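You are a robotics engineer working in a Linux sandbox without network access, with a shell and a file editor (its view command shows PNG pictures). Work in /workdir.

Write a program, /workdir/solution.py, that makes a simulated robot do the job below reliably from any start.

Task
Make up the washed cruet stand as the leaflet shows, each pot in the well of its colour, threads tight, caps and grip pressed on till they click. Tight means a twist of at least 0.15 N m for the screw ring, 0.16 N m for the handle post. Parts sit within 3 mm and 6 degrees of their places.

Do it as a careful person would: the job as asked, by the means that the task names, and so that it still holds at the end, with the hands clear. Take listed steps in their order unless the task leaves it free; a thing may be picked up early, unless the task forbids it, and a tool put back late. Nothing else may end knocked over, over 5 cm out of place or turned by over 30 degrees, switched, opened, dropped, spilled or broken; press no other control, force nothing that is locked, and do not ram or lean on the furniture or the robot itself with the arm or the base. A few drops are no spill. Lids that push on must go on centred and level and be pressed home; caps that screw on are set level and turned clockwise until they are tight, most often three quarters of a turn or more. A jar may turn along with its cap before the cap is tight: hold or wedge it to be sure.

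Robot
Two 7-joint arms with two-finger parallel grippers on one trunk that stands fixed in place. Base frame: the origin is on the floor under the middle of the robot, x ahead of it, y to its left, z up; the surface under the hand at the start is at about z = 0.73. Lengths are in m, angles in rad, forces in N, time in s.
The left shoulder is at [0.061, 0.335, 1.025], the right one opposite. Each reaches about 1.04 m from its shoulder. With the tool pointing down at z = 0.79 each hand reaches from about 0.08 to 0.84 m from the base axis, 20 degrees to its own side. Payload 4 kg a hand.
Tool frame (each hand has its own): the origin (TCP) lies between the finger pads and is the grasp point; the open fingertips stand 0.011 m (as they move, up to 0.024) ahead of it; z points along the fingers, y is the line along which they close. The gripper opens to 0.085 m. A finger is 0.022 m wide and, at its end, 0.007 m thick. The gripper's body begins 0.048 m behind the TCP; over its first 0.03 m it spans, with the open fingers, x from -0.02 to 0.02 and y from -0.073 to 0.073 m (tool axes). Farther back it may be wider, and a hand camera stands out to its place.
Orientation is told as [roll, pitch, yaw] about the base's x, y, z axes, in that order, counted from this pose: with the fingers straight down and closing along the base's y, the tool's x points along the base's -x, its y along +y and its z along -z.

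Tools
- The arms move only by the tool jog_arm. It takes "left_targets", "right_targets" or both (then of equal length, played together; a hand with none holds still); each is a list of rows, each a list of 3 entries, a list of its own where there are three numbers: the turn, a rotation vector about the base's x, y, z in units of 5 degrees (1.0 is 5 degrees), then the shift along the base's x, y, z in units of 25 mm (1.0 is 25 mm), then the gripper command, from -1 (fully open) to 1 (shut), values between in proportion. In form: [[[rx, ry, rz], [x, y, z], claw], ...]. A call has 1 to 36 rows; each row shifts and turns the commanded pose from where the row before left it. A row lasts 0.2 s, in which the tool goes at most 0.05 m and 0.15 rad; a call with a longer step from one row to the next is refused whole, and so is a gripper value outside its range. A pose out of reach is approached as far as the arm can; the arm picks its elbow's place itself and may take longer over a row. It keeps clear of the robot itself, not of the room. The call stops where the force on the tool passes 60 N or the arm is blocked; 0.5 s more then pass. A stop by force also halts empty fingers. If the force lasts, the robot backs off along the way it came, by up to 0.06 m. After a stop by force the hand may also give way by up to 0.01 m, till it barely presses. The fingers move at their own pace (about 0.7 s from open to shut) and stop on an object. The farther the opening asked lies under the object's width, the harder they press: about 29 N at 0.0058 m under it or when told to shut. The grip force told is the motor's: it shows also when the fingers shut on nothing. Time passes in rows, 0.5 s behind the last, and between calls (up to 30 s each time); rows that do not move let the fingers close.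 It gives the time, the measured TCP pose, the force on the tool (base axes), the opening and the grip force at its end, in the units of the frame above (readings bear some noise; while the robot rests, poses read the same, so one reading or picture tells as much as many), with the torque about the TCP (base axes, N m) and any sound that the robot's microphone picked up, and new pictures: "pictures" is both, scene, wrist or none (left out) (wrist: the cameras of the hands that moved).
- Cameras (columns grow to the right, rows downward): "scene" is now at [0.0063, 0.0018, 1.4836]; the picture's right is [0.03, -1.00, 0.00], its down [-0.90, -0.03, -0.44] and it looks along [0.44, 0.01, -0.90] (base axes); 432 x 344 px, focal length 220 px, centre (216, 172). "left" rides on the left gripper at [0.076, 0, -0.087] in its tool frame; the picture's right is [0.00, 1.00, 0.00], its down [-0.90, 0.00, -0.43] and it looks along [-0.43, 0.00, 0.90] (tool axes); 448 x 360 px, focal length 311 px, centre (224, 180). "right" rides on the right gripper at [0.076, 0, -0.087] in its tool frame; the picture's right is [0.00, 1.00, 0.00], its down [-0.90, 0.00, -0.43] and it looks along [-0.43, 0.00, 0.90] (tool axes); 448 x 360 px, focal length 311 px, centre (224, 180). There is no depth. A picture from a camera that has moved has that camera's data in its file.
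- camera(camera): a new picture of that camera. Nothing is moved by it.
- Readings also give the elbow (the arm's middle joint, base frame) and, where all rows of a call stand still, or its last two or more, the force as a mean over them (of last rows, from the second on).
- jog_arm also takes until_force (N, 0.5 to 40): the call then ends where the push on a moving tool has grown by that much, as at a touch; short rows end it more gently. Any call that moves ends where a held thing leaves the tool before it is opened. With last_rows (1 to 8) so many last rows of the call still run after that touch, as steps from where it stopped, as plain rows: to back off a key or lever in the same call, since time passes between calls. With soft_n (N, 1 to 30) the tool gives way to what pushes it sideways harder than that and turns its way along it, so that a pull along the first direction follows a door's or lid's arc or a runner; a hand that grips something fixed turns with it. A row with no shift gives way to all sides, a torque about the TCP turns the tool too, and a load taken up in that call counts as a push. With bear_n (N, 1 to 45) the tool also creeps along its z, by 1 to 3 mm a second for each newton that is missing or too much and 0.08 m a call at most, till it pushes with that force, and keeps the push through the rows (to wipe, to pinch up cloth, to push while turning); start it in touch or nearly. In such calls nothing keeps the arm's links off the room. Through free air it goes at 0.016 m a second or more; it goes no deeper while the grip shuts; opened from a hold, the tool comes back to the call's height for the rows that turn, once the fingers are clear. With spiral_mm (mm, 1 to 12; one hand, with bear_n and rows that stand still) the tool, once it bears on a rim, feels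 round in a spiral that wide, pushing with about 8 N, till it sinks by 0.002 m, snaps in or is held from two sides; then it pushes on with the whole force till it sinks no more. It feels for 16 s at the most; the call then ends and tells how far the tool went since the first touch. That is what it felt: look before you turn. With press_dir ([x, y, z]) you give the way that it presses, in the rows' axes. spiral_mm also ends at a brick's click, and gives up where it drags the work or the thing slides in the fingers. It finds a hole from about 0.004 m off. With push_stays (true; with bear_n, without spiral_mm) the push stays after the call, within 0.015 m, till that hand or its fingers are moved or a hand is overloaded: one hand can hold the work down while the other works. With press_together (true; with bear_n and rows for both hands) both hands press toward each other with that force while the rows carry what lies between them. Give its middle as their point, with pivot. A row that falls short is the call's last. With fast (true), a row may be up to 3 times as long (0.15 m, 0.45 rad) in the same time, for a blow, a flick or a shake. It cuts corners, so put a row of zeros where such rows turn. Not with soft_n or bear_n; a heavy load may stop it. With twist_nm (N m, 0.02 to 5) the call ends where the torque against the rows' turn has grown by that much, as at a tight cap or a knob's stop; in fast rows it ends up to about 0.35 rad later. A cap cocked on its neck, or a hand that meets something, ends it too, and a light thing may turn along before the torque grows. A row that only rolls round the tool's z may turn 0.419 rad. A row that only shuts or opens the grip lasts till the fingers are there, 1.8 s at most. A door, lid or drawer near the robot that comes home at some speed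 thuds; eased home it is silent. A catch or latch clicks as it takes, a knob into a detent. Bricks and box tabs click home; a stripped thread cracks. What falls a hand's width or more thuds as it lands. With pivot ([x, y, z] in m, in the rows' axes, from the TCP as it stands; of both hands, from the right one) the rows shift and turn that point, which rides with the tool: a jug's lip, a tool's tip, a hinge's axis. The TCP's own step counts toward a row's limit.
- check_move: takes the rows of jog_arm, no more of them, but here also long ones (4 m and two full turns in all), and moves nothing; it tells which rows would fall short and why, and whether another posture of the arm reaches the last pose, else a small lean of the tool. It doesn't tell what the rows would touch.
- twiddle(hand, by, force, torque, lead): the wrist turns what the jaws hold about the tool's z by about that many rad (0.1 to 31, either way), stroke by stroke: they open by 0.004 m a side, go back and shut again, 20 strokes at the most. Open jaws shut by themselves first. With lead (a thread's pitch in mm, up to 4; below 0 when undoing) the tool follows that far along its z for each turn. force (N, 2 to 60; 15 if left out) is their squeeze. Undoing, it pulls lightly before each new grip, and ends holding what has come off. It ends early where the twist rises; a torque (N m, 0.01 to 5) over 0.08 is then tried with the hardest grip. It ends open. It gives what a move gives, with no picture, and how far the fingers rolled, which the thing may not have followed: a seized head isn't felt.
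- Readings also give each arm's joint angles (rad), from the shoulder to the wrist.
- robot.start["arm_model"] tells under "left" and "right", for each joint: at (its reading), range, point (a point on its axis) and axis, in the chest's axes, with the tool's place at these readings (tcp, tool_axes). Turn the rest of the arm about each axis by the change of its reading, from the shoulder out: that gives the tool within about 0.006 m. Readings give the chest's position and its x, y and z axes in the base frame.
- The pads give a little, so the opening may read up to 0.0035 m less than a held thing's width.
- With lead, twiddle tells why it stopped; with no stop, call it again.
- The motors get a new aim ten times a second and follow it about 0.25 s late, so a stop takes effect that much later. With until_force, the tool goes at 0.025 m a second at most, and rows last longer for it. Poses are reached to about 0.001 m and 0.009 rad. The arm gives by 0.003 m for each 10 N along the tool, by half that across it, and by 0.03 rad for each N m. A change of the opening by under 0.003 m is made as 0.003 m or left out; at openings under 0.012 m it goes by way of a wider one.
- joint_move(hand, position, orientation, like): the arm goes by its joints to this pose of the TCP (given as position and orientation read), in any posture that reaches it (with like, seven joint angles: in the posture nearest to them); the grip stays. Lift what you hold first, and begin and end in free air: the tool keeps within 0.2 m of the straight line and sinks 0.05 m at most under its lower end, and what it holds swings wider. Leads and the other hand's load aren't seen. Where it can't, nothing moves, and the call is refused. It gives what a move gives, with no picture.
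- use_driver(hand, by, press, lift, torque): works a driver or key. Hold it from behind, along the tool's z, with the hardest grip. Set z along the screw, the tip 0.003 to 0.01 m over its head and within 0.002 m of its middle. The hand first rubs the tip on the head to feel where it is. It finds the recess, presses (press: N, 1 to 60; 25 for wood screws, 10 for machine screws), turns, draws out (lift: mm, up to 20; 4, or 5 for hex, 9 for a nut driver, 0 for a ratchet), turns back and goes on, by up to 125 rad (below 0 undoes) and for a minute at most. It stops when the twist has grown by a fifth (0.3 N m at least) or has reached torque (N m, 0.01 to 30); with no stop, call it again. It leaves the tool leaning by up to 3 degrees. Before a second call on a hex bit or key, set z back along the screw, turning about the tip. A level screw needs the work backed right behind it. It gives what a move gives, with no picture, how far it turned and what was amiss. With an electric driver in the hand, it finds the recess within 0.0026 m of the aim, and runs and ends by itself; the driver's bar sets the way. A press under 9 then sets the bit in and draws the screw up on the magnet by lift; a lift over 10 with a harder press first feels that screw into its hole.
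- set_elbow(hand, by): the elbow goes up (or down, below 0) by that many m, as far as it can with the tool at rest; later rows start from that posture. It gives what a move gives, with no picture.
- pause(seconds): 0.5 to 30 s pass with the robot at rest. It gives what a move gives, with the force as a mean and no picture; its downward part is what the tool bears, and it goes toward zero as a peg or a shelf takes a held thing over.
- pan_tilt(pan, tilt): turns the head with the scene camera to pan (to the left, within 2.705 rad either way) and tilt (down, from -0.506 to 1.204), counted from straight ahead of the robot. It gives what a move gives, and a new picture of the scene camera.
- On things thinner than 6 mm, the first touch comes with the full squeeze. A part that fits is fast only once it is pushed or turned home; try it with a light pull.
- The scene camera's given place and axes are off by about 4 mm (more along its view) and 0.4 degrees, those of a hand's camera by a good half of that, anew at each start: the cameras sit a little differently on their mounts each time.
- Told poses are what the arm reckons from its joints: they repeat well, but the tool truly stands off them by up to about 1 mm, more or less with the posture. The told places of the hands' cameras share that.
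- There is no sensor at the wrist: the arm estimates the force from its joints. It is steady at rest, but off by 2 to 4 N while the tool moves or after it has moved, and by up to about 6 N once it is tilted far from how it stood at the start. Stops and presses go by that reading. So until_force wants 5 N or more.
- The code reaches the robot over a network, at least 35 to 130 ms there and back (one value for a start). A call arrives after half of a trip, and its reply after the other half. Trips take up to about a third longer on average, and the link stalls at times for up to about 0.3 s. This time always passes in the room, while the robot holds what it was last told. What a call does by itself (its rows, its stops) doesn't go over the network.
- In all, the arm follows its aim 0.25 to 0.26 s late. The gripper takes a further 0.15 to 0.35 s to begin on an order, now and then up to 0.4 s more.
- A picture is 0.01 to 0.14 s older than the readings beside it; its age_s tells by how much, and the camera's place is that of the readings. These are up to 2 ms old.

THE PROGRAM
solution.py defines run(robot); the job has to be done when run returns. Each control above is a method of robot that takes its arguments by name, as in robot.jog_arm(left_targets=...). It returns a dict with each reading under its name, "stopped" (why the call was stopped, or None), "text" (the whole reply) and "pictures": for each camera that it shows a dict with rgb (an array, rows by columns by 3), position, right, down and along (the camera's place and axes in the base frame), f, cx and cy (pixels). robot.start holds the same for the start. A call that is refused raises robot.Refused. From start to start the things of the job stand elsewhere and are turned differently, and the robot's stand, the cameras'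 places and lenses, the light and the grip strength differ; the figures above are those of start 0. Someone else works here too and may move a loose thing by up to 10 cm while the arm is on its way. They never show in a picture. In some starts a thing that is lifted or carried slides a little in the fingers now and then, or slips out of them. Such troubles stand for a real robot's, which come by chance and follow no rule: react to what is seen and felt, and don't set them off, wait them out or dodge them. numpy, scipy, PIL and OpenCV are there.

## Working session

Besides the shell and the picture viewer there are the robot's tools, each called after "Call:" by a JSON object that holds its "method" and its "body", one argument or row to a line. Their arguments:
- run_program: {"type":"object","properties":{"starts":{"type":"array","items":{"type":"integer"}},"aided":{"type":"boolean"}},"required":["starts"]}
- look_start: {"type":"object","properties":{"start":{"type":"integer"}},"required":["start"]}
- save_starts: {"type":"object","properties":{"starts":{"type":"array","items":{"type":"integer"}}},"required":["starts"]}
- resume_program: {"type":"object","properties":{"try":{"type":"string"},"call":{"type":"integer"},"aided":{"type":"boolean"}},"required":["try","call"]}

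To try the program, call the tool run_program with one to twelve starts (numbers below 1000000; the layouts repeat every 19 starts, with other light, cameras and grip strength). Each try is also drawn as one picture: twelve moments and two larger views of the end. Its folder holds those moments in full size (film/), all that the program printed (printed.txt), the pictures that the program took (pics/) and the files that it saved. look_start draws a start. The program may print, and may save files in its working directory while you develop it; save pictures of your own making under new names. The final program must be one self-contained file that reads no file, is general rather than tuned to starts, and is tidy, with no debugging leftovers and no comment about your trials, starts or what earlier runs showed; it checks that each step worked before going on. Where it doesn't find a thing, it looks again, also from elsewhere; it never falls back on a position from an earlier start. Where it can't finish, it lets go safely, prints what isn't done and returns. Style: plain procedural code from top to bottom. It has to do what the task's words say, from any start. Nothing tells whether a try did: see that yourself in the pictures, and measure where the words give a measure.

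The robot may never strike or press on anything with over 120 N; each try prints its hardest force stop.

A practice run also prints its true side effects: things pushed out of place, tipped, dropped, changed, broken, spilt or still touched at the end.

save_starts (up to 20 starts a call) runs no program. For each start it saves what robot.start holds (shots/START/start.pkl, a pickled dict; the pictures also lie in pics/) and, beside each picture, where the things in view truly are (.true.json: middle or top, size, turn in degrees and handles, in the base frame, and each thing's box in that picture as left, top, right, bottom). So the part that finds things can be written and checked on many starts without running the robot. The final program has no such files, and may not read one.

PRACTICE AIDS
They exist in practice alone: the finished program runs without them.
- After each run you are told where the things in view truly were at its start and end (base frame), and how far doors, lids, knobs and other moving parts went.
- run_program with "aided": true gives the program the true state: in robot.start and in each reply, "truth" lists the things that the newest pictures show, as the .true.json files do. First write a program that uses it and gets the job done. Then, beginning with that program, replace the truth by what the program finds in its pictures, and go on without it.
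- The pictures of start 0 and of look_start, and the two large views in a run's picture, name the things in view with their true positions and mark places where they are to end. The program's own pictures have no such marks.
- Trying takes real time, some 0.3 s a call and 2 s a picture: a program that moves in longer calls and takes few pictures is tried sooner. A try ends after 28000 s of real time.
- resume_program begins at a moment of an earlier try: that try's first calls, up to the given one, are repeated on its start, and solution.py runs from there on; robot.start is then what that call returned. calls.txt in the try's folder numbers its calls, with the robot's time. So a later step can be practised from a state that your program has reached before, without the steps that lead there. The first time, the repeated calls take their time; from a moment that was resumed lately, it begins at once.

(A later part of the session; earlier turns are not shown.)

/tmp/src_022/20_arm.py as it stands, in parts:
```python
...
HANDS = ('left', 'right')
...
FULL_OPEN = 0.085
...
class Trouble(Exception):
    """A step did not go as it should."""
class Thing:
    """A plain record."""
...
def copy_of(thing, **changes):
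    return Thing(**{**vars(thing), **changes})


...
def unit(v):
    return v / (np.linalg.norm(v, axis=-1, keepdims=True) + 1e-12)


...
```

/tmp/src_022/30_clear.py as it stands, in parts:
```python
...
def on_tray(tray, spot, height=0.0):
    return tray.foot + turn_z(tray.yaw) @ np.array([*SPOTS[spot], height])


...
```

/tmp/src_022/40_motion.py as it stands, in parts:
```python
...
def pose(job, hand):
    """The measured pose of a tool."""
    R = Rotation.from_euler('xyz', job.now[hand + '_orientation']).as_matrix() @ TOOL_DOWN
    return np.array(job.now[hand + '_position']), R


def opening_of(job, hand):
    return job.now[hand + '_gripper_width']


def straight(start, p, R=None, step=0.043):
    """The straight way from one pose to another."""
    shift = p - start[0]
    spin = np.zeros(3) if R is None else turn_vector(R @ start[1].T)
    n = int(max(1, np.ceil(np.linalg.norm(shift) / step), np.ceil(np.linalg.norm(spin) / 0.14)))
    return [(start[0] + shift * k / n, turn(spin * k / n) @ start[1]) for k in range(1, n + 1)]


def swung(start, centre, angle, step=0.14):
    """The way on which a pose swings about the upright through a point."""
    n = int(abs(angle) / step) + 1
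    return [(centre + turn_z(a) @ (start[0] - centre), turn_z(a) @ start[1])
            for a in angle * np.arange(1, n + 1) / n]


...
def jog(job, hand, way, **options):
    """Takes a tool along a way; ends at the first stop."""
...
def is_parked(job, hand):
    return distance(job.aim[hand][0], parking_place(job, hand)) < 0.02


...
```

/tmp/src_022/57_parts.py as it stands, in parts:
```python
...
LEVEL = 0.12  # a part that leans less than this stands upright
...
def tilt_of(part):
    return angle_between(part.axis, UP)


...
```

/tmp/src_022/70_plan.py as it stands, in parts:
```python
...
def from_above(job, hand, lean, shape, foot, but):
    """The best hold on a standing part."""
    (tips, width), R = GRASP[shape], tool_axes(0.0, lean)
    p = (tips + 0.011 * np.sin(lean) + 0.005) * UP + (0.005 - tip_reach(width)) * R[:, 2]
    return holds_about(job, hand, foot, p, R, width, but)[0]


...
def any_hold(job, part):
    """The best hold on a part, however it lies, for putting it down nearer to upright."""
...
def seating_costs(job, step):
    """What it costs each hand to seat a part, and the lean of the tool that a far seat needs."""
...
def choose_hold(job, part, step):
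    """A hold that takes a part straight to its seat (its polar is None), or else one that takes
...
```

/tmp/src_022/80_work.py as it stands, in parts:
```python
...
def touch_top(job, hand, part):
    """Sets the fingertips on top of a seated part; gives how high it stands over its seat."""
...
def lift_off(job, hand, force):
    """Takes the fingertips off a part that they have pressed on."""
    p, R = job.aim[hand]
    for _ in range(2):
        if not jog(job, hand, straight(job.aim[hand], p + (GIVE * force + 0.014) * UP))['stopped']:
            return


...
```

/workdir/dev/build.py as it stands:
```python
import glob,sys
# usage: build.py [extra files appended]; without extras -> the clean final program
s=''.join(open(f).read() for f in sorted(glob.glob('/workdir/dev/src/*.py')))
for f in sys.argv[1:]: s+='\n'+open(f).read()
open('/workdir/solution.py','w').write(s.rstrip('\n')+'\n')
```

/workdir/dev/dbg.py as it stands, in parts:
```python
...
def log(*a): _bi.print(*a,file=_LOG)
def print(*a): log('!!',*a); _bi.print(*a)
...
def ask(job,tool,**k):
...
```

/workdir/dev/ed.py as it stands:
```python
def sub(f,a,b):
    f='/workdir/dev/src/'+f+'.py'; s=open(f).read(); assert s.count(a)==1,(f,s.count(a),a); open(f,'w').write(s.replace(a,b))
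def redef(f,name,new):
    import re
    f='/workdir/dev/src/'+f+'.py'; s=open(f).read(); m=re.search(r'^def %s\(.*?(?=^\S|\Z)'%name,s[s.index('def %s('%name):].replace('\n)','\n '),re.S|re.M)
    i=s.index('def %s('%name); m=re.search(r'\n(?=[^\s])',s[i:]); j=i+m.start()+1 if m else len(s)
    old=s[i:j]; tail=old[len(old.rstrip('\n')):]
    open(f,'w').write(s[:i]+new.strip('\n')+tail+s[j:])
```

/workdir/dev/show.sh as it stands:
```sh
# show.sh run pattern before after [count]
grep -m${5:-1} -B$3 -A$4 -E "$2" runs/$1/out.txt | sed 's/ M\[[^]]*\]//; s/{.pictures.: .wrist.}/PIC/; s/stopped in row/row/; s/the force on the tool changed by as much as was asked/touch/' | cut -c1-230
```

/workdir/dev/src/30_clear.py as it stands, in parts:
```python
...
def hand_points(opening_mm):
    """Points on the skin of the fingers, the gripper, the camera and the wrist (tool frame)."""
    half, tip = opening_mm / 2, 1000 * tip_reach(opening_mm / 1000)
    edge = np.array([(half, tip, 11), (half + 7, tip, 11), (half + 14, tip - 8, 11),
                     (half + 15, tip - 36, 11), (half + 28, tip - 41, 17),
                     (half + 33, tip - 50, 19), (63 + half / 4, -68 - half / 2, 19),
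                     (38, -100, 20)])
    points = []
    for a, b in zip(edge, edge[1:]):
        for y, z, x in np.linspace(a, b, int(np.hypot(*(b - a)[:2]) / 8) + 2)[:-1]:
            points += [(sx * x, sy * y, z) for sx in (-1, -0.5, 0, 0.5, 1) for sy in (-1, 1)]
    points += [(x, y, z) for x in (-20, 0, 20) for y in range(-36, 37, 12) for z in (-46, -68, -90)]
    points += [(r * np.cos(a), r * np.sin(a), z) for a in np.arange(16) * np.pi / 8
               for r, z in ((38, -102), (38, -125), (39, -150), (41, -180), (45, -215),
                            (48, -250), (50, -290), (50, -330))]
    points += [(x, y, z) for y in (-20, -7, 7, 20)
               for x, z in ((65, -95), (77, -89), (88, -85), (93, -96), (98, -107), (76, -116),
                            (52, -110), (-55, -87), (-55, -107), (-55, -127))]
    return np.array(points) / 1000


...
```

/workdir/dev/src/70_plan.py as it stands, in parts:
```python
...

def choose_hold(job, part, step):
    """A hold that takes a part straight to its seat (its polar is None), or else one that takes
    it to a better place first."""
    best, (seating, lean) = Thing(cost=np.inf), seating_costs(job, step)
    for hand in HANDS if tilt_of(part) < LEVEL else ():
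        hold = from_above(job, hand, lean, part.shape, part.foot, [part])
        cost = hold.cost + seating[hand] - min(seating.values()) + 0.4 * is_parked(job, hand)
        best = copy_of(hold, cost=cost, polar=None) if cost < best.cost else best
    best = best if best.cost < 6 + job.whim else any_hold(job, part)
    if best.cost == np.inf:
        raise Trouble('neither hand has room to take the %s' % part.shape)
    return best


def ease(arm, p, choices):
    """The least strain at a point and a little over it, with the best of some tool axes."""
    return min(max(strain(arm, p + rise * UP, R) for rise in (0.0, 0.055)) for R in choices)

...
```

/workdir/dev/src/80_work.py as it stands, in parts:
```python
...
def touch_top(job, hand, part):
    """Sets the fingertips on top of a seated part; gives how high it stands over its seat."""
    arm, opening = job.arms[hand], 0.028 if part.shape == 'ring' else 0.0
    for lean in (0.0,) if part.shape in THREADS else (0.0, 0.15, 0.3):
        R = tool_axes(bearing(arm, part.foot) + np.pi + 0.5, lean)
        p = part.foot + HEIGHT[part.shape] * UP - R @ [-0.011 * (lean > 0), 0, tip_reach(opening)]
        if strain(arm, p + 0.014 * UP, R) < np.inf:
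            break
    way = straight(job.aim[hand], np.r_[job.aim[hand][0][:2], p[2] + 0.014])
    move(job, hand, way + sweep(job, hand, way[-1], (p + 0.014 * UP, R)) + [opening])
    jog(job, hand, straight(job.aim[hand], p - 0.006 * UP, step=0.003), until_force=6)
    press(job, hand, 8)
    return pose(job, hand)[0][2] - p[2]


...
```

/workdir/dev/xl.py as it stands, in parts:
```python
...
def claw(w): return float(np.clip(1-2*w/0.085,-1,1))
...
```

```bash
cd /workdir; grep -n "STEP black ring" runs/022_start60/out.txt; awk '/STEP black ring blue/{f=1} f' runs/022_start60/out.txt | head -75 | sed 's/ M\[[^]]*\]//; s/{.pictures.: .wrist.}/PIC/; s/stopped in row/row/; s/the force on the tool changed by as much as was asked/touch/; s/ q\[[^]]*\]//' | cut -c1-200
```

```text
443:STEP black ring blue
STEP black ring blue
 choose_hold: black ring [356.0 -360.5 737.9] sh 0.77 sc 5.7 tilt 0.0/0.0 est-true [0.0 -0.5 -0.5] yaw 144.0 right cost 2.2 polar None tool 0 
   #275 747s pick_up  r n13 p[0.356 -0.3609 0.9485] o[0.002 0.0 2.445] F[2.0 1.6 -1.4] w55.5 PIC 
 settle: black ring [356.4 -360.7 738.2] sh 0.70 sc 4.4 tilt 0.0/0.0 est-true [0.4 -0.7 -0.2] yaw 144.0 
   #276 749s come_down  r n5 p[0.3562 -0.3603 0.8001] o[0.004 0.0 2.445] F[0.8 0.1 1.1] w55.5 PIC 
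 settle: black ring [356.3 -360.8 737.9] sh 0.64 sc 3.9 tilt 0.0/0.0 est-true [0.3 -0.8 -0.5] yaw 144.0 
   #277 752s pick_up  r n8 p[0.3562 -0.3608 0.7644] o[0.004 -0.002 2.445] F[1.7 1.0 0.4] w55.5 {'until_force': 8} 
   #278 754s pick_up  r n1 p[0.3564 -0.3608 0.7646] o[0.002 0.0 2.445] F[2.0 0.8 0.4] w41.2  
   #279 758s line_up  r n15 p[0.4311 -0.0227 0.9514] o[-0.002 0.004 2.438] F[0.8 0.0 -0.9] w40.9 PIC 
 fit_in_hand: True [0.62, 0.49, 0.57, 0.24, 0.21] ring grip [-0.7 0.9 26.5] ax -0.5 tilt 0.3/0.0 est-true [-0.9 -1.0 -0.5] yaw 143.0 
 follow_tray: True [0.73] [470.0 -61.5] 269.53 est-true [0.0 -1.5] 0.53 
   #280 759s come_down  r n3 p[0.4319 -0.0229 0.8681] o[-0.002 0.011 2.447] F[2.6 -0.4 -0.6] w40.9 PIC 
 fit_in_hand: True [0.61, 0.53, 0.53, 0.28, 0.2] ring grip [-0.2 0.9 26.4] ax -0.8 tilt 0.2/1.0 est-true [-0.5 -0.7 0.3] yaw 143.0 
 follow_tray: True [0.69] [470.1 -61.3] 269.49 est-true [0.1 -1.3] 0.49 
   #281 760s line_up  r n1 p[0.4305 -0.0227 0.8654] o[0.0 0.011 2.447] F[3.8 0.0 0.2] w40.9  
   #282 762s insert  r n8 p[0.431 -0.0227 0.8457] o[-0.002 0.012 2.438] F[3.4 0.2 0.1] w40.9 {'until_force': 6} ['row 8 (right hand): touch']
   #283 764s insert  r n7 p[0.4313 -0.0225 0.8456] o[0.0 0.012 2.438] F[1.8 -1.2 9.2] w40.9 {'bear_n': 9} 
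 insert: foot over seat [0.4 -0.3 6.2] 
   #284 770s wind  r n26 p[0.4309 -0.0232 0.8458] o[0.003 -0.002 -0.632] F[1.0 1.6 -0.1] w52.1  
   #285 772s wind  r n2 p[0.4305 -0.0235 0.8467] o[0.0 -0.002 -0.635] F[1.9 2.3 0.1] w40.9  
   #286 780s wind  r n32 p[0.431 -0.0212 0.8454] o[-0.005 -0.002 1.658] F[-0.4 0.9 8.3] w40.9 {'bear_n': 8} 
   #287 787s wind  r n31 p[0.4305 -0.0228 0.8449] o[0.0 0.002 -0.786] F[0.1 1.1 0.5] w51.5  
   #288 789s wind  r n2 p[0.4305 -0.023 0.8446] o[0.001 0.002 -0.786] F[0.5 1.3 -0.5] w41.8  
   #289 796s wind  r n32 p[0.4309 -0.0213 0.8433] o[0.0 -0.005 1.501] F[-1.4 1.3 8.0] w41.8 {'bear_n': 8} 
   #290 804s wind  r n32 p[0.4304 -0.0229 0.8436] o[-0.002 0.003 -0.806] F[3.5 -0.8 -0.6] w51.5  
   #291 805s wind  r n2 p[0.4306 -0.0229 0.8437] o[-0.004 0.004 -0.81] F[3.5 -0.6 -0.1] w40.9  
   #292 813s wind  r n32 p[0.431 -0.0212 0.8426] o[-0.005 -0.002 1.478] F[1.0 1.5 8.5] w40.9 {'bear_n': 8} 
   #293 820s wind  r n32 p[0.4304 -0.023 0.8417] o[0.002 -0.002 -0.806] F[-0.1 0.7 -1.7] w51.5  
   #294 822s wind  r n2 p[0.4303 -0.0229 0.8419] o[0.002 -0.002 -0.808] F[0.1 0.6 -1.7] w41.8  
   #295 830s wind  r n32 p[0.4311 -0.0222 0.8404] o[-0.005 -0.004 1.477] F[0.1 1.0 6.0] w41.8 {'bear_n': 8} 
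   #296 837s wind  r n32 p[0.4308 -0.0229 0.8409] o[0.002 0.004 -0.81] F[-0.1 2.9 -1.6] w51.5  
   #297 839s wind  r n2 p[0.4307 -0.0228 0.8409] o[0.002 0.004 -0.81] F[-0.1 2.9 -1.6] w41.5  
   #298 846s wind  r n32 p[0.4314 -0.0218 0.8399] o[-0.003 -0.002 1.48] F[0.6 1.0 8.4] w41.5 {'bear_n': 8} 
   #299 854s wind  r n32 p[0.4307 -0.0231 0.8394] o[-0.002 0.004 -0.808] F[1.2 -0.3 -1.0] w52.4  
   #300 856s wind  r n2 p[0.4305 -0.0228 0.8394] o[0.0 -0.002 -0.812] F[0.6 0.4 -1.5] w41.2  
   #301 863s wind  r n32 p[0.4312 -0.0213 0.8394] o[-0.003 -0.007 1.482] F[0.3 0.8 6.6] w41.2 {'bear_n': 8} 
   #302 865s wind  r n2 p[0.4308 -0.023 0.8394] o[-0.003 -0.002 1.475] F[1.7 1.5 -1.2] w52.1  
   #303 871s touch_top  r n22 p[0.4306 -0.023 0.8699] o[0.002 0.002 -1.937] F[2.2 -0.5 -1.9] w27.9  
   #304 873s touch_top  r n7 p[0.4306 -0.0227 0.8567] o[0.0 0.002 -1.937] F[0.9 0.3 2.2] w28.5 {'until_force': 6} ['row 6 (right hand): touch']
   #305 875s touch_top  r n7 p[0.4309 -0.0225 0.8566] o[0.002 0.004 -1.937] F[-0.1 -1.0 9.1] w28.5 {'bear_n': 8} 
 touch_top: ring 1.1 
   #306 879s tighten_ring  r n17 p[0.4321 -0.0209 0.8563] o[-0.002 0.014 -2.33] F[-3.6 -1.7 39.6] w26.4 {'bear_n': 40} 
   #307 880s lift_off  r n1 p[0.429 -0.0245 0.8713] o[0.002 0.002 -2.337] F[3.2 0.3 -0.6] w28.5  ['row 1 (right hand): the held thing left the tool; the commanded pose is now the measured one']
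   #308 880s lift_off  r n1 p[0.4317 -0.0206 0.8704] o[0.002 0.0 -2.337] F[0.9 -0.3 -0.4] w28.5  
   #309 882s touch_top  r n5 p[0.4305 -0.0226 0.8698] o[0.006 0.002 -1.937] F[3.6 0.8 -2.0] w28.5  
   #310 884s touch_top  r n7 p[0.4305 -0.0229 0.8565] o[0.004 0.002 -1.937] F[1.6 0.2 1.2] w28.5 {'until_force': 6} ['row 7 (right hand): touch']
   #311 886s touch_top  r n7 p[0.4306 -0.0228 0.8563] o[0.004 0.002 -1.937] F[0.3 -1.2 8.1] w28.5 {'bear_n': 8} 
 touch_top: ring 0.8 
   #312 891s tighten_ring  r n17 p[0.433 -0.0233 0.8487] o[0.007 0.012 -2.344] F[0.8 -4.4 29.3] w35.7 {'bear_n': 40} 
   #313 892s lift_off  r n1 p[0.4291 -0.0238 0.8693] o[0.002 0.0 -2.338] F[2.7 0.4 -1.6] w25.7  ['row 1 (right hand): the held thing left the tool; the commanded pose is now the measured one']
   #314 893s lift_off  r n1 p[0.4336 -0.0231 0.8677] o[0.0 0.002 -2.338] F[1.1 -1.1 7.4] w29.1  
   #315 894s touch_top  r n5 p[0.4309 -0.0215 0.867] o[0.002 0.0 -1.939] F[4.0 1.5 2.3] w29.1  
   #316 896s touch_top  r n6 p[0.4311 -0.0224 0.8652] o[0.002 0.003 -1.941] F[3.2 1.4 2.3] w29.5 {'until_force': 6} ['row 4 (right hand): touch']
   #317 898s touch_top  r n7 p[0.4312 -0.022 0.8644] o[0.0 0.005 -1.941] F[1.8 1.3 7.7] w29.5 {'bear_n': 8} 
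 touch_top: ring 8.9 
   #318 902s tighten_ring  r n17 p[0.4506 -0.0363 0.8417] o[0.037 0.021 -2.356] F[23.5 -21.0 40.0] w31.6 {'bear_n': 40} 
   #319 904s lift_off  r n1 p[0.4298 -0.0244 0.8593] o[0.003 0.002 -2.339] F[2.2 1.8 2.6] w30.1  ['row 1 (right hand): the held thing left the tool; the commanded pose is now the measured one']
   #320 904s lift_off  r n1 p[0.4509 -0.0358 0.8553] o[0.003 0.002 -2.339] F[2.4 -1.2 2.7] w29.1  
   #321 907s view_of  r n4 p[0.4504 -0.0359 0.9479] o[0.007 0.003 -2.339] F[1.7 0.7 -0.4] w85.3  
   #322 908s view_of  r n4 p[0.4642 0.006 0.947] o[0.002 0.0 -2.435] F[2.4 1.0 -0.3] w85.3 PIC 
 follow_tray: True [0.66] [469.8 -60.6] 269.44 est-true [-0.2 -0.6] 0.44 
 shows_seated: False 0.04 tilt 0.0/0.0 est-true [-69.8 382.8 74.6] yaw -110.0 
   #323 911s view_of  r n10 p[0.4719 -0.0393 0.9486] o[0.002 0.005 2.744] F[1.3 2.4 -0.3] w85.3 PIC 
   #324 915s view_of  r n18 p[0.4213 0.021 0.9483] o[0.003 0.0 -1.335] F[2.8 1.2 -1.6] w85.3 PIC 
 follow_tray: True [0.63] [469.8 -60.9] 269.44 est-true [-0.2 -0.9] 0.44 
 shows_seated: False 0.04 tilt 0.0/0.0 est-true [-69.8 382.4 74.6] yaw -110.0 
!! trouble: the ring is not in its place
 choose_hold: black ring [500.2 -405.6 738.0] sh 0.74 sc 5.1 tilt 0.0/0.0 est-true [0.2 -0.6 -0.4] yaw -110.0 right cost 0.0 polar None tool 0 
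   #325 920s pick_up  r n13 p[0.4997 -0.4054 0.9476] o[0.002 -0.003 -1.393] F[2.6 1.5 -1.8] w55.2 PIC 
 settle: black ring [500.3 -405.1 738.1] sh 0.75 sc 5.1 tilt 0.0/0.0 est-true [0.3 -0.1 -0.3] yaw -110.0 
   #326 922s come_down  r n5 p[0.5001 -0.4051 0.8002] o[0.0 -0.003 -1.393] F[2.2 0.1 -0.1] w55.2 PIC 
 settle: black ring [499.8 -404.7 739.5] sh 0.71 sc 5.0 tilt 0.0/0.0 est-true [-0.2 0.3 1.1] yaw -110.0 
   #327 925s pick_up  r n8 p[0.4993 -0.4043 0.7661] o[0.0 -0.002 -1.4] F[1.5 0.4 -1.2] w55.2 {'until_force': 8} 
   #328 927s pick_up  r n1 p[0.4992 -0.4042 0.7661] o[0.0 -0.002 -1.4] F[1.2 1.2 -1.3] w40.3  
   #329 931s line_up  r n16 p[0.4294 -0.0213 0.9523] o[0.002 0.004 -1.393] F[1.9 0.3 0.1] w40.3 PIC 
```

```bash
cd /workdir && awk '/first_look/{f=1} f' runs/022_start73/out.txt | head -36 | sed 's/ M\[[^]]*\]//; s/{.pictures.: .wrist.}/PIC/; s/stopped in row/row/; s/the force on the tool changed by as much as was asked/touch/' | cut -c1-200
```

```text
   #3 10s first_look pan_tilt  {'pan': 0.0, 'tilt': 1.05} 
   #4 15s view_of  l n18 p[0.5052 0.6842 0.98] o[-0.002 0.005 -1.602] F[-1.2 -0.3 0.8] w85.1 q[-0.5 0.7 0.4 1.1 -0.2 1.4 -0.7] PIC 
   #5 17s view_of  l n7 p[0.5852 0.5045 0.9797] o[0.0 0.002 -1.602] F[-1.1 0.6 0.9] w85.1 q[-0.1 0.6 0.3 1.2 -0.2 1.3 -1.1] PIC 
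   #6 19s view_of  l n8 p[0.5048 0.2838 0.9801] o[0.001 0.004 -1.602] F[0.0 1.3 1.6] w85.1 q[0.3 0.4 0.3 1.6 -0.1 1.2 -1.5] PIC 
   #7 22s view_of  l n13 p[0.5891 0.1601 0.98] o[0.0 -0.003 3.138] F[0.4 -0.2 0.8] w85.1 q[0.3 0.6 -0.1 1.2 0.1 1.3 -0.3] PIC 
   #8 25s view_of  l n12 p[0.5799 0.0956 0.9802] o[0.0 0.003 1.7] F[-0.6 1.2 0.3] w85.1 q[0.2 0.7 -0.4 1.1 0.3 1.4 0.8] PIC 
   #9 28s view_of  l n8 p[0.5047 0.3148 0.9806] o[0.002 0.0 1.601] F[0.1 -1.4 -0.3] w85.1 q[-0.3 0.4 -0.5 1.6 0.2 1.2 1.3] PIC 
   #10 30s view_of  l n8 p[0.5859 0.5147 0.9797] o[0.004 0.0 1.603] F[-1.1 -1.2 -0.9] w85.1 q[-0.5 0.7 -0.4 1.1 0.2 1.4 1.7] PIC 
   #11 32s park  l n8 p[0.3298 0.6205 1.0303] o[0.002 0.002 2.452] F[0.8 0.4 0.1] w85.1 q[-1.0 0.2 -0.2 1.6 0.0 1.3 1.5]  
   #12 37s view_of  r n18 p[0.5052 -0.4058 0.9801] o[0.002 -0.002 1.602] F[-0.6 -0.5 -1.2] w85.1 q[-0.2 0.4 0.0 1.6 -0.0 1.2 -1.4] PIC 
   #13 39s view_of  r n7 p[0.585 -0.2248 0.98] o[0.0 0.0 1.6] F[-1.4 0.6 -0.3] w85.1 q[0.2 0.6 -0.0 1.3 0.0 1.3 -1.7] PIC 
   #14 41s view_of  r n8 p[0.5054 -0.0058 0.9801] o[0.0 0.0 1.6] F[-0.5 0.4 -1.5] w85.1 q[0.6 0.6 -0.0 1.2 0.0 1.3 -2.2] PIC 
   #15 45s view_of  r n13 p[0.5738 0.1065 0.98] o[-0.002 0.004 3.14] F[-1.6 -0.4 -1.1] w85.1 q[0.7 1.1 -0.3 0.4 0.3 1.7 -0.8] PIC 
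   #16 48s view_of  r n12 p[0.5385 0.1441 0.9797] o[0.0 0.002 -1.698] F[-1.2 0.0 -0.1] w85.1 q[0.7 1.1 -0.4 0.4 0.4 1.7 0.6] PIC 
   #17 50s view_of  r n7 p[0.5057 -0.036 0.9796] o[-0.002 0.0 -1.604] F[-1.2 0.6 -2.4] w85.1 q[0.3 0.6 -0.5 1.2 0.3 1.3 0.7] PIC 
   #18 52s view_of  r n8 p[0.5852 -0.2364 0.9795] o[-0.003 0.0 -1.604] F[-0.1 0.8 -0.1] w85.1 q[-0.1 0.6 -0.5 1.2 0.3 1.3 1.1] PIC 
 first_look: tray [570.1 139.7] 270.00 est-true [0.1 -0.3] -0.00 shares [0.58, 0.64, 0.9, 0.78, 0.5, 0.5]
   steel post [499.7 -229.9 738.5] sh 0.67 sc 5.0 tilt 0.0
   green cruet [533.1 505.4 738.5] sh 0.66 sc 4.9 tilt 0.0/0.0 est-true [0.1 -0.6 0.5] yaw 174.0
   brown cruet [698.3 187.4 737.9] sh 0.67 sc 5.0 tilt 0.0/0.0 est-true [0.3 -0.6 -0.1] yaw 50.0
   blue shaker [393.4 -192.0 738.1] sh 0.73 sc 5.1 tilt 0.0/0.0 est-true [-0.6 0.0 0.1] yaw 115.0
   white shaker [688.9 49.9 738.7] sh 0.81 sc 5.6 tilt 0.0/0.0 est-true [-0.1 -0.1 0.7] yaw 165.0
   red chilli pot [569.8 417.5 738.2] sh 0.69 sc 5.5 tilt 0.0/0.0 est-true [-0.2 -0.5 0.2] yaw -150.0
   yellow toothpick pot [714.0 -22.2 738.0] sh 0.68 sc 3.8 tilt 0.0/0.0 est-true [1.0 -1.2 -0.0] yaw 33.0
   steel liner [412.0 244.4 738.6] sh 0.67 sc 5.2 tilt 0.0/0.0 est-true [0.0 -0.6 0.6] yaw -85.0
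   steel pourer [626.1 559.3 739.3] sh 0.55 sc 2.7 tilt 0.0/0.0 est-true [0.1 -0.7 1.0] yaw 155.0
   steel pourer [376.6 334.5 739.2] sh 0.54 sc 2.6 tilt 0.0/0.0 est-true [-249.4 -225.5 0.8] yaw 155.0
   steel sifter [553.6 -262.6 738.5] sh 0.72 sc 3.7 tilt 0.0/0.0 est-true [-0.4 0.4 1.0] yaw 37.0
   steel sifter [485.6 -291.7 738.3] sh 0.55 sc 2.3 tilt 0.0/0.0 est-true [-0.4 0.3 0.8] yaw -54.0
   black ring [640.9 -257.7 738.5] sh 0.69 sc 4.7 tilt 0.0/0.0 est-true [-0.1 0.3 0.1] yaw 13.0
   black ring [546.8 -319.8 739.0] sh 0.70 sc 4.0 tilt 23.1/23.0 est-true [-0.2 0.4 0.8] yaw -180.0
   red dust cap [542.9 583.4 738.5] sh 0.76 sc 4.5 tilt 0.0/0.0 est-true [-0.1 -0.6 0.5] yaw 176.0
   red dust cap [381.0 548.3 738.8] sh 0.72 sc 4.3 tilt 0.0/0.0 est-true [-0.0 -0.7 0.8] yaw 51.0
   brown grip [438.0 -41.8 739.2] sh 0.77 sc 5.0 tilt 0.0
   red lid [487.7 589.5 738.3] sh 0.63 sc 4.4 tilt 0.0/0.0 est-true [-0.3 -0.5 0.3] yaw 3.0
   yellow cap [436.9 -125.0 738.8] sh 0.73 sc 4.6 tilt 0.0 (26.3s)
```

```bash
cd /workdir && awk '/STEP steel post/{f=1} f' runs/022_start73/out.txt | head -22 | sed 's/{.pictures.: .wrist.}/PIC/; s/stopped in row/row/; s/the force on the tool changed by as much as was asked/touch/' | cut -c1-220; grep "until_force" runs/022_start73/out.txt | sed 's/{.until.*row/ row/' | cut -c1-170 | tail -8
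```

```text
STEP steel post stud
 choose_hold: steel post [499.7 -229.9 738.5] sh 0.67 sc 5.0 tilt 0.0 right cost 0.2 polar 0.0 tool 10 
   #19 82s pick_up  r n12 p[0.5018 -0.2284 0.9322] o[0.003 -0.171 -2.853] F[-0.5 0.9 -1.7] M[-0.14 -0.24 0.27] w28.8 q[0.1 0.6 -0.2 1.5 0.1 1.3 -0.1] PIC 
 settle: steel post [499.8 -230.1 738.4] sh 0.64 sc 4.6 tilt 0.0 
   #20 84s come_down  r n2 p[0.5019 -0.2295 0.9298] o[0.003 -0.173 -2.852] F[-0.9 1.1 -1.2] M[-0.1 -0.29 0.18] w28.8 q[0.1 0.6 -0.2 1.5 0.1 1.3 -0.1] PIC 
 settle: steel post [499.9 -230.0 737.9] sh 0.60 sc 4.1 tilt 0.0 
   #21 91s pick_up  r n23 p[0.5023 -0.2292 0.8362] o[0.003 -0.171 -2.852] F[-0.7 -0.3 -1.6] M[0.14 -0.16 0.12] w28.8 q[0.1 0.7 -0.2 1.6 0.2 1.0 -0.1] {'until_force': 8} ['row 20 (right hand): touch']
!! trouble: the fingers met something on their way to the post
 choose_hold: steel post [499.9 -230.0 737.9] sh 0.60 sc 4.1 tilt 0.0 left cost 0.2 polar 0.0 tool 10 
   #22 96s park  r n14 p[0.3308 -0.6194 1.0295] o[-0.002 -0.002 2.255] F[-1.1 -0.2 -0.1] M[0.04 -0.27 0.18] w28.8 q[-0.6 0.2 0.2 1.7 -0.1 1.3 -0.0]  
   #23 102s pick_up  l n23 p[0.4984 -0.2282 0.9316] o[-0.002 0.173 2.262] F[-0.1 0.8 0.9] M[-0.08 0.22 0.01] w29.2 q[0.8 1.0 -0.4 0.7 0.4 1.3 -0.2] PIC 
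 settle: steel post [500.1 -229.9 738.1] sh 0.57 sc 3.7 tilt 0.0 
   #24 104s come_down  l n2 p[0.4982 -0.2285 0.9305] o[-0.002 0.173 2.262] F[-0.1 1.2 1.5] M[-0.07 0.21 0.03] w29.2 q[0.8 1.0 -0.4 0.7 0.4 1.3 -0.2] PIC 
 settle: steel post [500.0 -230.0 737.9] sh 0.52 sc 3.1 tilt 0.0 
   #25 111s pick_up  l n23 p[0.4994 -0.2291 0.8364] o[-0.002 0.183 2.262] F[-1.0 0.6 0.2] M[0.01 0.02 -0.02] w29.2 q[0.7 1.1 -0.5 0.9 0.5 1.1 -0.2] {'until_force': 8} ['row 21 (left hand): touch']
!! trouble: the fingers met something on their way to the post
 choose_hold: steel post [500.0 -230.0 737.9] sh 0.52 sc 3.1 tilt 0.0 right cost 0.2 polar 0.0 tool 10 
   #26 118s park  l n24 p[0.3316 0.619 1.0301] o[0.0 0.003 -2.086] F[0.8 -0.5 -0.2] M[0.15 0.09 0.0] w29.2 q[-0.6 0.2 0.3 1.7 -0.1 1.3 -0.2]  
   #27 122s pick_up  r n13 p[0.5021 -0.2293 0.9316] o[-0.004 -0.175 -2.826] F[-0.5 0.1 -1.9] M[-0.05 -0.1 0.12] w28.8 q[0.1 0.6 -0.2 1.5 0.1 1.3 -0.0] PIC 
 settle: steel post [499.9 -230.0 737.8] sh 0.55 sc 3.5 tilt 0.0 
   #28 124s come_down  r n2 p[0.5011 -0.229 0.9293] o[-0.004 -0.175 -2.826] F[-0.3 0.8 -1.5] M[-0.02 -0.16 0.27] w28.8 q[0.1 0.6 -0.2 1.5 0.1 1.3 -0.0] PIC 
 settle: steel post [500.5 -229.8 738.6] sh 0.60 sc 4.1 tilt 0.0 
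   #51 228s pick_up  r n23 p[0.5032 -0.2298 0.8359] o[0.0 -0.169 2.955] F[0.2 0.4 -0.3] M[-0.03 -0.08 0.29] w28.8 q[0.1 0.7 -0.1 1.6 -0.0 1.0 -0.4]  row 19 (right hand): 
   #55 247s pick_up  l n23 p[0.4984 -0.2292 0.8363] o[0.003 0.173 2.679] F[-0.3 1.1 0.9] M[-0.15 0.22 -0.02] w29.2 q[0.8 1.1 -0.4 0.8 0.4 1.1 -0.7]  row 20 (left hand): t
   #59 266s pick_up  r n23 p[0.5025 -0.2279 0.8361] o[0.002 -0.173 -2.547] F[-1.1 -0.2 -0.7] M[0.18 -0.24 0.17] w28.8 q[0.2 0.7 -0.2 1.6 0.2 1.0 0.2]  row 20 (right hand)
   #63 290s pick_up  l n23 p[0.501 -0.2283 0.8364] o[0.0 0.178 1.433] F[0.8 0.2 1.2] M[0.02 0.22 -0.06] w29.2 q[0.7 1.1 -0.5 0.7 0.4 1.2 0.7]  row 21 (left hand): the for
   #67 311s pick_up  r n23 p[0.5007 -0.2273 0.8361] o[0.007 -0.176 -1.459] F[-1.6 -0.6 -0.8] M[0.04 -0.31 0.21] w28.8 q[0.1 0.6 -0.3 1.8 0.5 0.9 1.0]  row 20 (right hand)
   #71 334s pick_up  l n23 p[0.4987 -0.2305 0.8365] o[0.008 0.182 -3.119] F[0.6 1.7 1.2] M[-0.33 0.19 0.03] w29.2 q[0.9 1.1 -0.3 0.7 0.4 1.2 -1.1]  row 20 (left hand): th
   #75 352s pick_up  r n23 p[0.5015 -0.2316 0.836] o[0.002 -0.173 2.33] F[-1.5 0.0 0.2] M[0.22 -0.2 0.2] w28.8 q[0.1 0.7 0.0 1.7 -0.2 0.9 -0.8]  row 19 (right hand): the 
   #81 373s pick_up  r n23 p[0.4995 -0.2284 0.8364] o[0.002 -0.171 -0.571] F[-1.5 0.7 0.5] M[-0.09 -0.41 0.2] w28.8 q[0.3 0.5 -0.0 1.9 0.3 0.6 2.0]  row 20 (right hand): 
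```

```bash
cd /workdir && cat > dev/tr.py <<'E'
import re,glob,sys,numpy as np
for f in sorted(g for a in sys.argv[1:] for g in glob.glob(f'runs/{a}*/out.txt')):
    L=[l for l in open(f) if l.startswith('   #')]; out=[]
    for a,b in zip(L,L[1:]):
        if ' tighten_ring ' in b:
            g=lambda l:(np.array(re.search(r' p\[(.*?)\]',l)[1].split(),float)*1000,float(re.search(r' w([\d.]+)',l)[1]),np.array(re.search(r'F\[(.*?)\]',l)[1].split(),float))
            (p0,w0,_),(p1,w1,F)=g(a),g(b); out.append('%.1f/%.1f/%.1f/%.0f'%(np.hypot(*(p1-p0)[:2]),(p1-p0)[2],w1-w0,np.hypot(*F[:2])))
    print(f[5:-8],' '.join(out))
E
python3 dev/tr.py 019 020 021 022
```

```text
019_start10 2.8/-1.7/5.9/8 2.1/-4.7/15.6/7 3.5/-0.6/-1.8/7 3.1/-3.7/11.5/7 4.1/-4.4/13.7/5 4.1/0.0/-6.3/6
019_start2 2.0/-0.4/-2.0/6 2.8/-1.1/0.5/5 2.5/-1.9/5.6/7 3.3/-0.5/-0.8/6 3.9/-2.5/5.6/6 4.5/-1.9/5.3/4
019_start7 
019_start8 2.5/-2.6/6.8/4 3.0/0.1/-6.4/2 3.6/0.1/-6.8/4 2.8/-0.6/-0.4/4 3.6/-1.7/4.7/2 3.1/-0.5/-1.8/6
020_start38 
020_start42 
020_start49 2.4/-0.2/-2.2/7 3.4/-0.6/-2.2/9 4.3/-0.6/-1.2/5 2.2/-0.2/-2.2/10 2.1/-0.1/-2.2/9 3.1/-0.5/-1.9/7
020_start56 2.9/-0.3/-2.4/5 2.6/-1.5/4.0/6 2.4/-0.5/-2.4/7 1.7/-0.3/-2.1/5 1.2/-1.7/2.2/10 1.6/-2.0/4.3/9
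021_start57 2.6/-4.0/13.4/6 3.1/-1.4/4.7/5 2.8/-0.5/-1.7/6 2.4/-1.7/3.2/8 3.0/-0.5/-0.2/7 4.3/-0.6/-0.8/7
021_start58 3.1/-0.6/-0.8/8 3.4/-2.1/4.5/8 4.3/-1.3/2.5/5 3.0/-5.7/18.0/4 4.1/-1.3/0.3/5 4.0/-0.5/-2.5/5
021_start61 2.2/-1.8/6.8/8 2.7/-1.0/0.8/8 2.6/-36.4/59.6/2 2.0/0.1/-6.0/10 3.3/-2.1/6.4/7 4.0/-0.4/-1.6/9
021_start68 2.2/-0.2/-1.7/9 3.0/-0.9/-1.1/8 2.7/-0.4/-1.4/11 2.8/-0.3/-1.7/8 3.5/-0.6/-1.4/10 3.0/-0.1/-1.4/9
022_start60 2.0/-0.3/-2.1/4 2.5/-7.6/7.2/4 24.1/-22.7/2.1/32
022_start62 3.5/-0.7/-1.6/8 3.6/-0.9/-0.2/4 3.5/-0.1/-1.6/8 2.6/-1.6/1.9/7 4.0/-0.7/-1.9/7 3.7/-0.6/-0.9/5
022_start63 1.4/-0.5/-2.0/5 2.7/0.0/-2.4/2 1.8/-0.3/-2.4/6 3.4/-0.6/-0.8/6 4.2/-3.9/11.2/5 4.1/-1.5/3.2/6
022_start66 1.4/-0.3/-1.2/4 0.3/-0.4/-2.8/4 1.0/-0.3/-2.8/4 3.1/-0.7/-2.0/4 2.9/-0.3/-2.4/4 2.2/-0.9/-0.4/7
022_start70 1.7/-0.7/-1.4/7 3.1/-1.4/3.3/5 3.9/-2.1/7.9/2 2.2/-0.2/-1.3/4 3.2/-2.6/8.9/4 3.7/-0.3/-3.3/3
022_start71 2.2/-0.5/-3.7/8 4.1/-0.7/-1.6/5 3.7/-1.3/4.7/6 2.0/-0.7/-1.3/6 4.0/-2.7/9.1/5 2.6/-0.9/1.6/4
022_start73 
022_start74 3.7/-0.2/-2.4/6 4.3/-1.5/4.8/3 4.4/-2.2/7.5/4 3.7/-1.7/5.6/6 3.5/-0.4/-1.3/2 4.7/-2.2/1.9/4
```

```bash
cd /workdir
python3 - <<'E'
import sys; sys.path.insert(0,'dev')
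from ed import *
sub('30_clear','''    points += [(x, y, z) for x in (-20, 0, 20) for y in range(-36, 37, 12) for z in (-46, -68, -90)]
''','''    points += [(x, y, z) for x in (-20, 0, 20) for y in range(-36, 37, 12) for z in (-46, -68, -90)]
    points += [(x, 0, -44) for x in range(-20, 21, 5)]
''')
sub('80_work','''0.028 if part.shape == 'ring' else 0.0''','''0.013 if part.shape == 'ring' else 0.0''')
redef('70_plan','choose_hold','''def choose_hold(job, part, step):
    """A hold that takes a part straight to its seat (its polar is None), or else one that takes
    it to a better place first."""
    (seating, lean), direct, relays = seating_costs(job, step), [], []
    for hand in HANDS if tilt_of(part) < LEVEL else ():
        hold = from_above(job, hand, lean, part.shape, part.foot, [part])
        cost = hold.cost + seating[hand] - min(seating.values()) + 0.4 * is_parked(job, hand)
        direct.append(copy_of(hold, cost=cost, polar=None))
        relays.append(copy_of(from_above(job, hand, 0.0, part.shape, part.foot, [part]), polar=0.0))
    for holds, most in ((direct, 6 + job.whim), (relays, 3)):
        if any(hold.cost < most for hold in holds):
            return min(holds, key=lambda hold: hold.cost)
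    hold = any_hold(job, part)
    if hold.cost == np.inf:
        raise Trouble('neither hand has room to take the %s' % part.shape)
    return hold
''')
E
cat > dev/exp_ring.py <<'E'
_ms2=make_step
def make_step(job,step):
    return _ms2(job,step) if step.shape in('shaker','sifter','ring') else True
def _yaws(job,hand,part):
    ask(job,'jog_arm',**{hand+'_targets':[[[0,0,0],[0,0,0],float(1-2*job.claw[hand]/FULL_OPEN)]]},pictures='wrist')
    near=lambda t:np.hypot(*(np.array(t['centre'])-part.foot)[:2])<.01
    r=[t['yaw'] for t in _TRUTH[0] if t['name']=='screw ring' and near(t)]; s=[t['yaw'] for t in _TRUTH[0] if 'shaker' in t['name'] and near(t)]
    return (r+[np.nan])[0],(s+[np.nan])[0]
_in=insert
def insert(job,hand,step):
    _in(job,hand,step)
    if step.shape=='ring':
        r,s=_yaws(job,hand,Thing(foot=on_tray(job.tray,step.spot))); job.rel0=r-s
def tighten_ring(job,hand,part):
    lift_off(job,hand,8); r0,s0=_yaws(job,hand,part); out=['wound REL %.0f'%((job.rel0-(r0-s0)+180)%360-180)]
    for force in ((20,26,32,32,40,40) if part.step.spot=='blue' else (34,34,34,40,40)):
        touch_top(job,hand,part)
        p,R=job.aim[hand]; p0=pose(job,hand)[0]; w0=opening_of(job,hand)
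        p=p+0.00005*force*unit((job.arms[hand].shoulder-p)*[1,1,0])
        way=straight(job.aim[hand],p,step=0.0005)+[(p,R)]*3
        way+=swung((p,R),p,-0.4,step=0.06)
        jog(job,hand,way+way[-1:]*3,bear_n=force); d=pose(job,hand)[0]-p0; w=opening_of(job,hand)-w0; M=job.now[hand+'_moment'][2]
        lift_off(job,hand,force); r,s=_yaws(job,hand,part)
        out.append('%dN REL %.0f spin %.0f (xy %.1f z %.1f w %.1f Mz %.2f)'%(force,(job.rel0-(r-s)+180)%360-180,(s0-s+180)%360-180,1000*np.hypot(*d[:2]),1000*d[2],1000*w,M)); s0=s
    log('RING',' | '.join(out))
_pr=print
def print(*a):
    if 'not done' not in a[0]: _pr(*a)
E
python3 dev/build.py dev/dbg.py dev/exp_ring.py
```

```text
(no output)
```

Call:
{"method": "run_program", "body": {
  "starts": [60,8,10,66],
  "aided": true
}}

```text
start 60: the program ran to its end; ended at 621 s after 219 calls; force stops 0; side effects: none; picture: runs/023_start60/film.png
truly, at the start (base frame, m): cruet tray middle [0.47, -0.06, 0.755], turned -90.0 degrees; brown cruet middle [0.381, 0.21, 0.783], turned 35.0 degrees; green cruet middle [0.43, 0.467, 0.753], turned 1.0 degrees; pourer middle [0.293, 0.048, 0.754], turned -18.0 degrees; white shaker middle [0.603, -0.174, 0.771], turned -60.0 degrees; sifter middle [0.62, -0.424, 0.745], turned -57.0 degrees; blue shaker middle [0.462, -0.268, 0.771], turned 103.0 degrees; sifter middle [0.335, -0.109, 0.745], turned 24.0 degrees; red chilli pot middle [0.538, 0.305, 0.76], turned -48.0 degrees; steel liner middle [0.461, 0.248, 0.764], turned 179.0 degrees; red lid middle [0.361, 0.41, 0.749], turned 136.0 degrees; yellow toothpick pot middle [0.556, -0.567, 0.747], turned 6.0 degrees; dust cap middle [0.357, 0.314, 0.757], turned 43.0 degrees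; dust cap middle [0.284, 0.165, 0.757], turned 81.0 degrees; screw ring middle [0.5, -0.405, 0.748], turned -110.0 degrees; screw ring middle [0.356, -0.36, 0.748], turned 144.0 degrees
truly, at the end (base frame, m): cruet tray middle [0.471, -0.059, 0.755], turned -90.0 degrees; brown cruet middle [0.381, 0.21, 0.783], turned 35.0 degrees; green cruet middle [0.43, 0.467, 0.753], turned 1.0 degrees; pourer middle [0.293, 0.048, 0.754], turned -18.0 degrees; white shaker middle [0.431, 0.05, 0.789], turned 4.0 degrees; blue shaker middle [0.431, -0.02, 0.789], turned 160.0 degrees; sifter middle [0.431, -0.02, 0.822], turned 79.0 degrees; red chilli pot middle [0.538, 0.305, 0.76], turned -48.0 degrees; steel liner middle [0.461, 0.248, 0.764], turned 179.0 degrees; red lid middle [0.361, 0.41, 0.749], turned 136.0 degrees; yellow toothpick pot middle [0.556, -0.567, 0.747], turned 6.0 degrees; dust cap middle [0.357, 0.314, 0.757], turned 43.0 degrees; dust cap middle [0.284, 0.165, 0.757], turned 81.0 degrees; screw ring middle [0.431, 0.05, 0.823], turned -57.0 degrees; screw ring middle [0.431, -0.02, 0.823], turned -169.0 degrees; yellow cap middle [0.279, -0.209, 0.745], turned -176.0 degrees
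the cruet stand is made up

start 8: the program ran to its end; ended at 622 s after 224 calls; force stops 0; side effects: none; picture: runs/023_start8/film.png
truly, at the start (base frame, m): cruet tray middle [0.42, -0.01, 0.755], turned -90.0 degrees; brown cruet middle [0.315, 0.272, 0.783], turned 72.0 degrees; pourer middle [0.522, 0.399, 0.754], turned -87.0 degrees; green cruet middle [0.559, 0.313, 0.783], turned 70.0 degrees; pourer middle [0.57, 0.413, 0.754], turned 76.0 degrees; white shaker middle [0.57, -0.344, 0.771], turned 82.0 degrees; sifter middle [0.55, -0.097, 0.745], turned -11.0 degrees; blue shaker middle [0.555, -0.469, 0.771], turned -163.0 degrees; sifter middle [0.324, -0.302, 0.745], turned -122.0 degrees; red chilli pot middle [0.446, 0.365, 0.76], turned -1.0 degrees; steel liner middle [0.407, 0.252, 0.764], turned 81.0 degrees; red lid middle [0.337, 0.187, 0.752], turned -112.0 degrees; yellow toothpick pot middle [0.368, -0.466, 0.768], turned -106.0 degrees; dust cap middle [0.392, 0.449, 0.757], turned -107.0 degrees; dust cap middle [0.353, 0.395, 0.757], turned 98.0 degrees; screw ring middle [0.55, -0.277, 0.748], turned -87.0 degrees
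truly, at the end (base frame, m): cruet tray middle [0.421, -0.01, 0.755], turned -90.0 degrees; brown cruet middle [0.315, 0.272, 0.783], turned 72.0 degrees; pourer middle [0.522, 0.399, 0.754], turned -87.0 degrees; green cruet middle [0.559, 0.313, 0.783], turned 70.0 degrees; pourer middle [0.57, 0.413, 0.754], turned 76.0 degrees; white shaker middle [0.381, 0.1, 0.789], turned 145.0 degrees; sifter middle [0.382, 0.029, 0.822], turned 49.0 degrees; blue shaker middle [0.382, 0.028, 0.789], turned -100.0 degrees; sifter middle [0.381, 0.1, 0.822], turned -61.0 degrees; red chilli pot middle [0.446, 0.365, 0.76], turned -1.0 degrees; steel liner middle [0.407, 0.252, 0.764], turned 81.0 degrees; red lid middle [0.337, 0.187, 0.752], turned -112.0 degrees; yellow toothpick pot middle [0.368, -0.466, 0.768], turned -106.0 degrees; dust cap middle [0.392, 0.449, 0.757], turned -107.0 degrees; dust cap middle [0.353, 0.395, 0.757], turned 98.0 degrees; screw ring middle [0.381, 0.1, 0.823], turned 3.0 degrees
the cruet stand is made up

start 10: the program ran to its end; ended at 591 s after 213 calls; force stops 0; side effects: none; picture: runs/023_start10/film.png
truly, at the start (base frame, m): cruet tray middle [0.52, -0.01, 0.755], turned -90.0 degrees; brown cruet middle [0.435, 0.193, 0.783], turned -144.0 degrees; pourer middle [0.671, 0.372, 0.754], turned 96.0 degrees; green cruet middle [0.637, 0.233, 0.783], turned -87.0 degrees; pourer middle [0.483, 0.311, 0.754], turned -70.0 degrees; white shaker middle [0.439, -0.201, 0.771], turned -84.0 degrees; sifter middle [0.372, -0.081, 0.745], turned -140.0 degrees; blue shaker middle [0.343, -0.15, 0.771], turned -26.0 degrees; sifter middle [0.526, -0.419, 0.745], turned -50.0 degrees; red chilli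 pot middle [0.563, 0.393, 0.76], turned 141.0 degrees; steel liner middle [0.379, 0.119, 0.764], turned 78.0 degrees; red lid middle [0.438, 0.398, 0.752], turned -70.0 degrees; yellow toothpick pot middle [0.469, -0.459, 0.768], turned -112.0 degrees; dust cap middle [0.365, 0.239, 0.757], turned 88.0 degrees; dust cap middle [0.535, 0.212, 0.757], turned 77.0 degrees; screw ring middle [0.385, -0.421, 0.748], turned -81.0 degrees
truly, at the end (base frame, m): cruet tray middle [0.521, -0.009, 0.755], turned -90.0 degrees; brown cruet middle [0.435, 0.193, 0.783], turned -144.0 degrees; green cruet middle [0.637, 0.233, 0.783], turned -87.0 degrees; pourer middle [0.483, 0.311, 0.754], turned -70.0 degrees; white shaker middle [0.481, 0.1, 0.789], turned -19.0 degrees; sifter middle [0.481, 0.03, 0.822], turned -79.0 degrees; blue shaker middle [0.481, 0.03, 0.789], turned 34.0 degrees; red chilli pot middle [0.563, 0.393, 0.76], turned 141.0 degrees; steel liner middle [0.379, 0.119, 0.764], turned 78.0 degrees; red lid middle [0.438, 0.398, 0.752], turned -70.0 degrees; yellow toothpick pot middle [0.469, -0.459, 0.768], turned -112.0 degrees; dust cap middle [0.365, 0.239, 0.757], turned 88.0 degrees; dust cap middle [0.535, 0.212, 0.757], turned 77.0 degrees; screw ring middle [0.481, 0.1, 0.823], turned -26.0 degrees; screw ring middle [0.481, 0.03, 0.823], turned 82.0 degrees; yellow cap middle [0.655, -0.468, 0.745], turned -54.0 degrees
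the cruet stand is made up

start 66: the program ran to its end; ended at 824 s after 269 calls; force stops 0; side effects: none; picture: runs/023_start66/film.png
truly, at the start (base frame, m): cruet tray middle [0.295, 0.096, 0.755], turned -89.0 degrees; brown cruet middle [0.465, 0.498, 0.783], turned -7.0 degrees; pourer middle [0.548, -0.055, 0.754], turned 0.0 degrees; green cruet middle [0.456, 0.417, 0.783], turned 87.0 degrees; pourer middle [0.562, 0.062, 0.754], turned -107.0 degrees; white shaker middle [0.547, -0.118, 0.771], turned -19.0 degrees; sifter middle [0.418, -0.316, 0.745], turned -105.0 degrees; blue shaker middle [0.39, -0.157, 0.771], turned 6.0 degrees; sifter middle [0.239, -0.104, 0.745], turned -1.0 degrees; red chilli pot middle [0.589, 0.398, 0.757], turned 161.0 degrees; steel liner middle [0.251, 0.511, 0.762], turned 53.0 degrees; red lid middle [0.33, 0.51, 0.749], turned -117.0 degrees; yellow toothpick pot middle [0.318, -0.173, 0.768], turned -4.0 degrees; dust cap middle [0.547, 0.488, 0.757], turned 158.0 degrees; dust cap middle [0.32, 0.305, 0.757], turned 8.0 degrees; screw ring middle [0.374, -0.413, 0.748], turned 108.0 degrees
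truly, at the end (base frame, m): cruet tray middle [0.294, 0.093, 0.755], turned -88.0 degrees; brown cruet middle [0.465, 0.498, 0.783], turned -7.0 degrees; pourer middle [0.548, -0.055, 0.754], turned 0.0 degrees; green cruet middle [0.456, 0.417, 0.783], turned 87.0 degrees; white shaker middle [0.249, 0.199, 0.789], turned 50.0 degrees; sifter middle [0.253, 0.129, 0.822], turned -63.0 degrees; blue shaker middle [0.253, 0.129, 0.789], turned 50.0 degrees; sifter middle [0.249, 0.2, 0.822], turned 70.0 degrees; red chilli pot middle [0.589, 0.398, 0.757], turned 161.0 degrees; steel liner middle [0.251, 0.511, 0.762], turned 53.0 degrees; red lid middle [0.33, 0.51, 0.749], turned -117.0 degrees; yellow toothpick pot middle [0.318, -0.173, 0.768], turned -4.0 degrees; dust cap middle [0.547, 0.488, 0.757], turned 158.0 degrees; dust cap middle [0.32, 0.305, 0.757], turned 8.0 degrees; screw ring middle [0.249, 0.199, 0.823], turned 135.0 degrees; screw ring middle [0.253, 0.129, 0.823], turned -135.0 degrees
trouble: the sifter has been moved
trouble: the sifter has been moved
the cruet stand is made up
```

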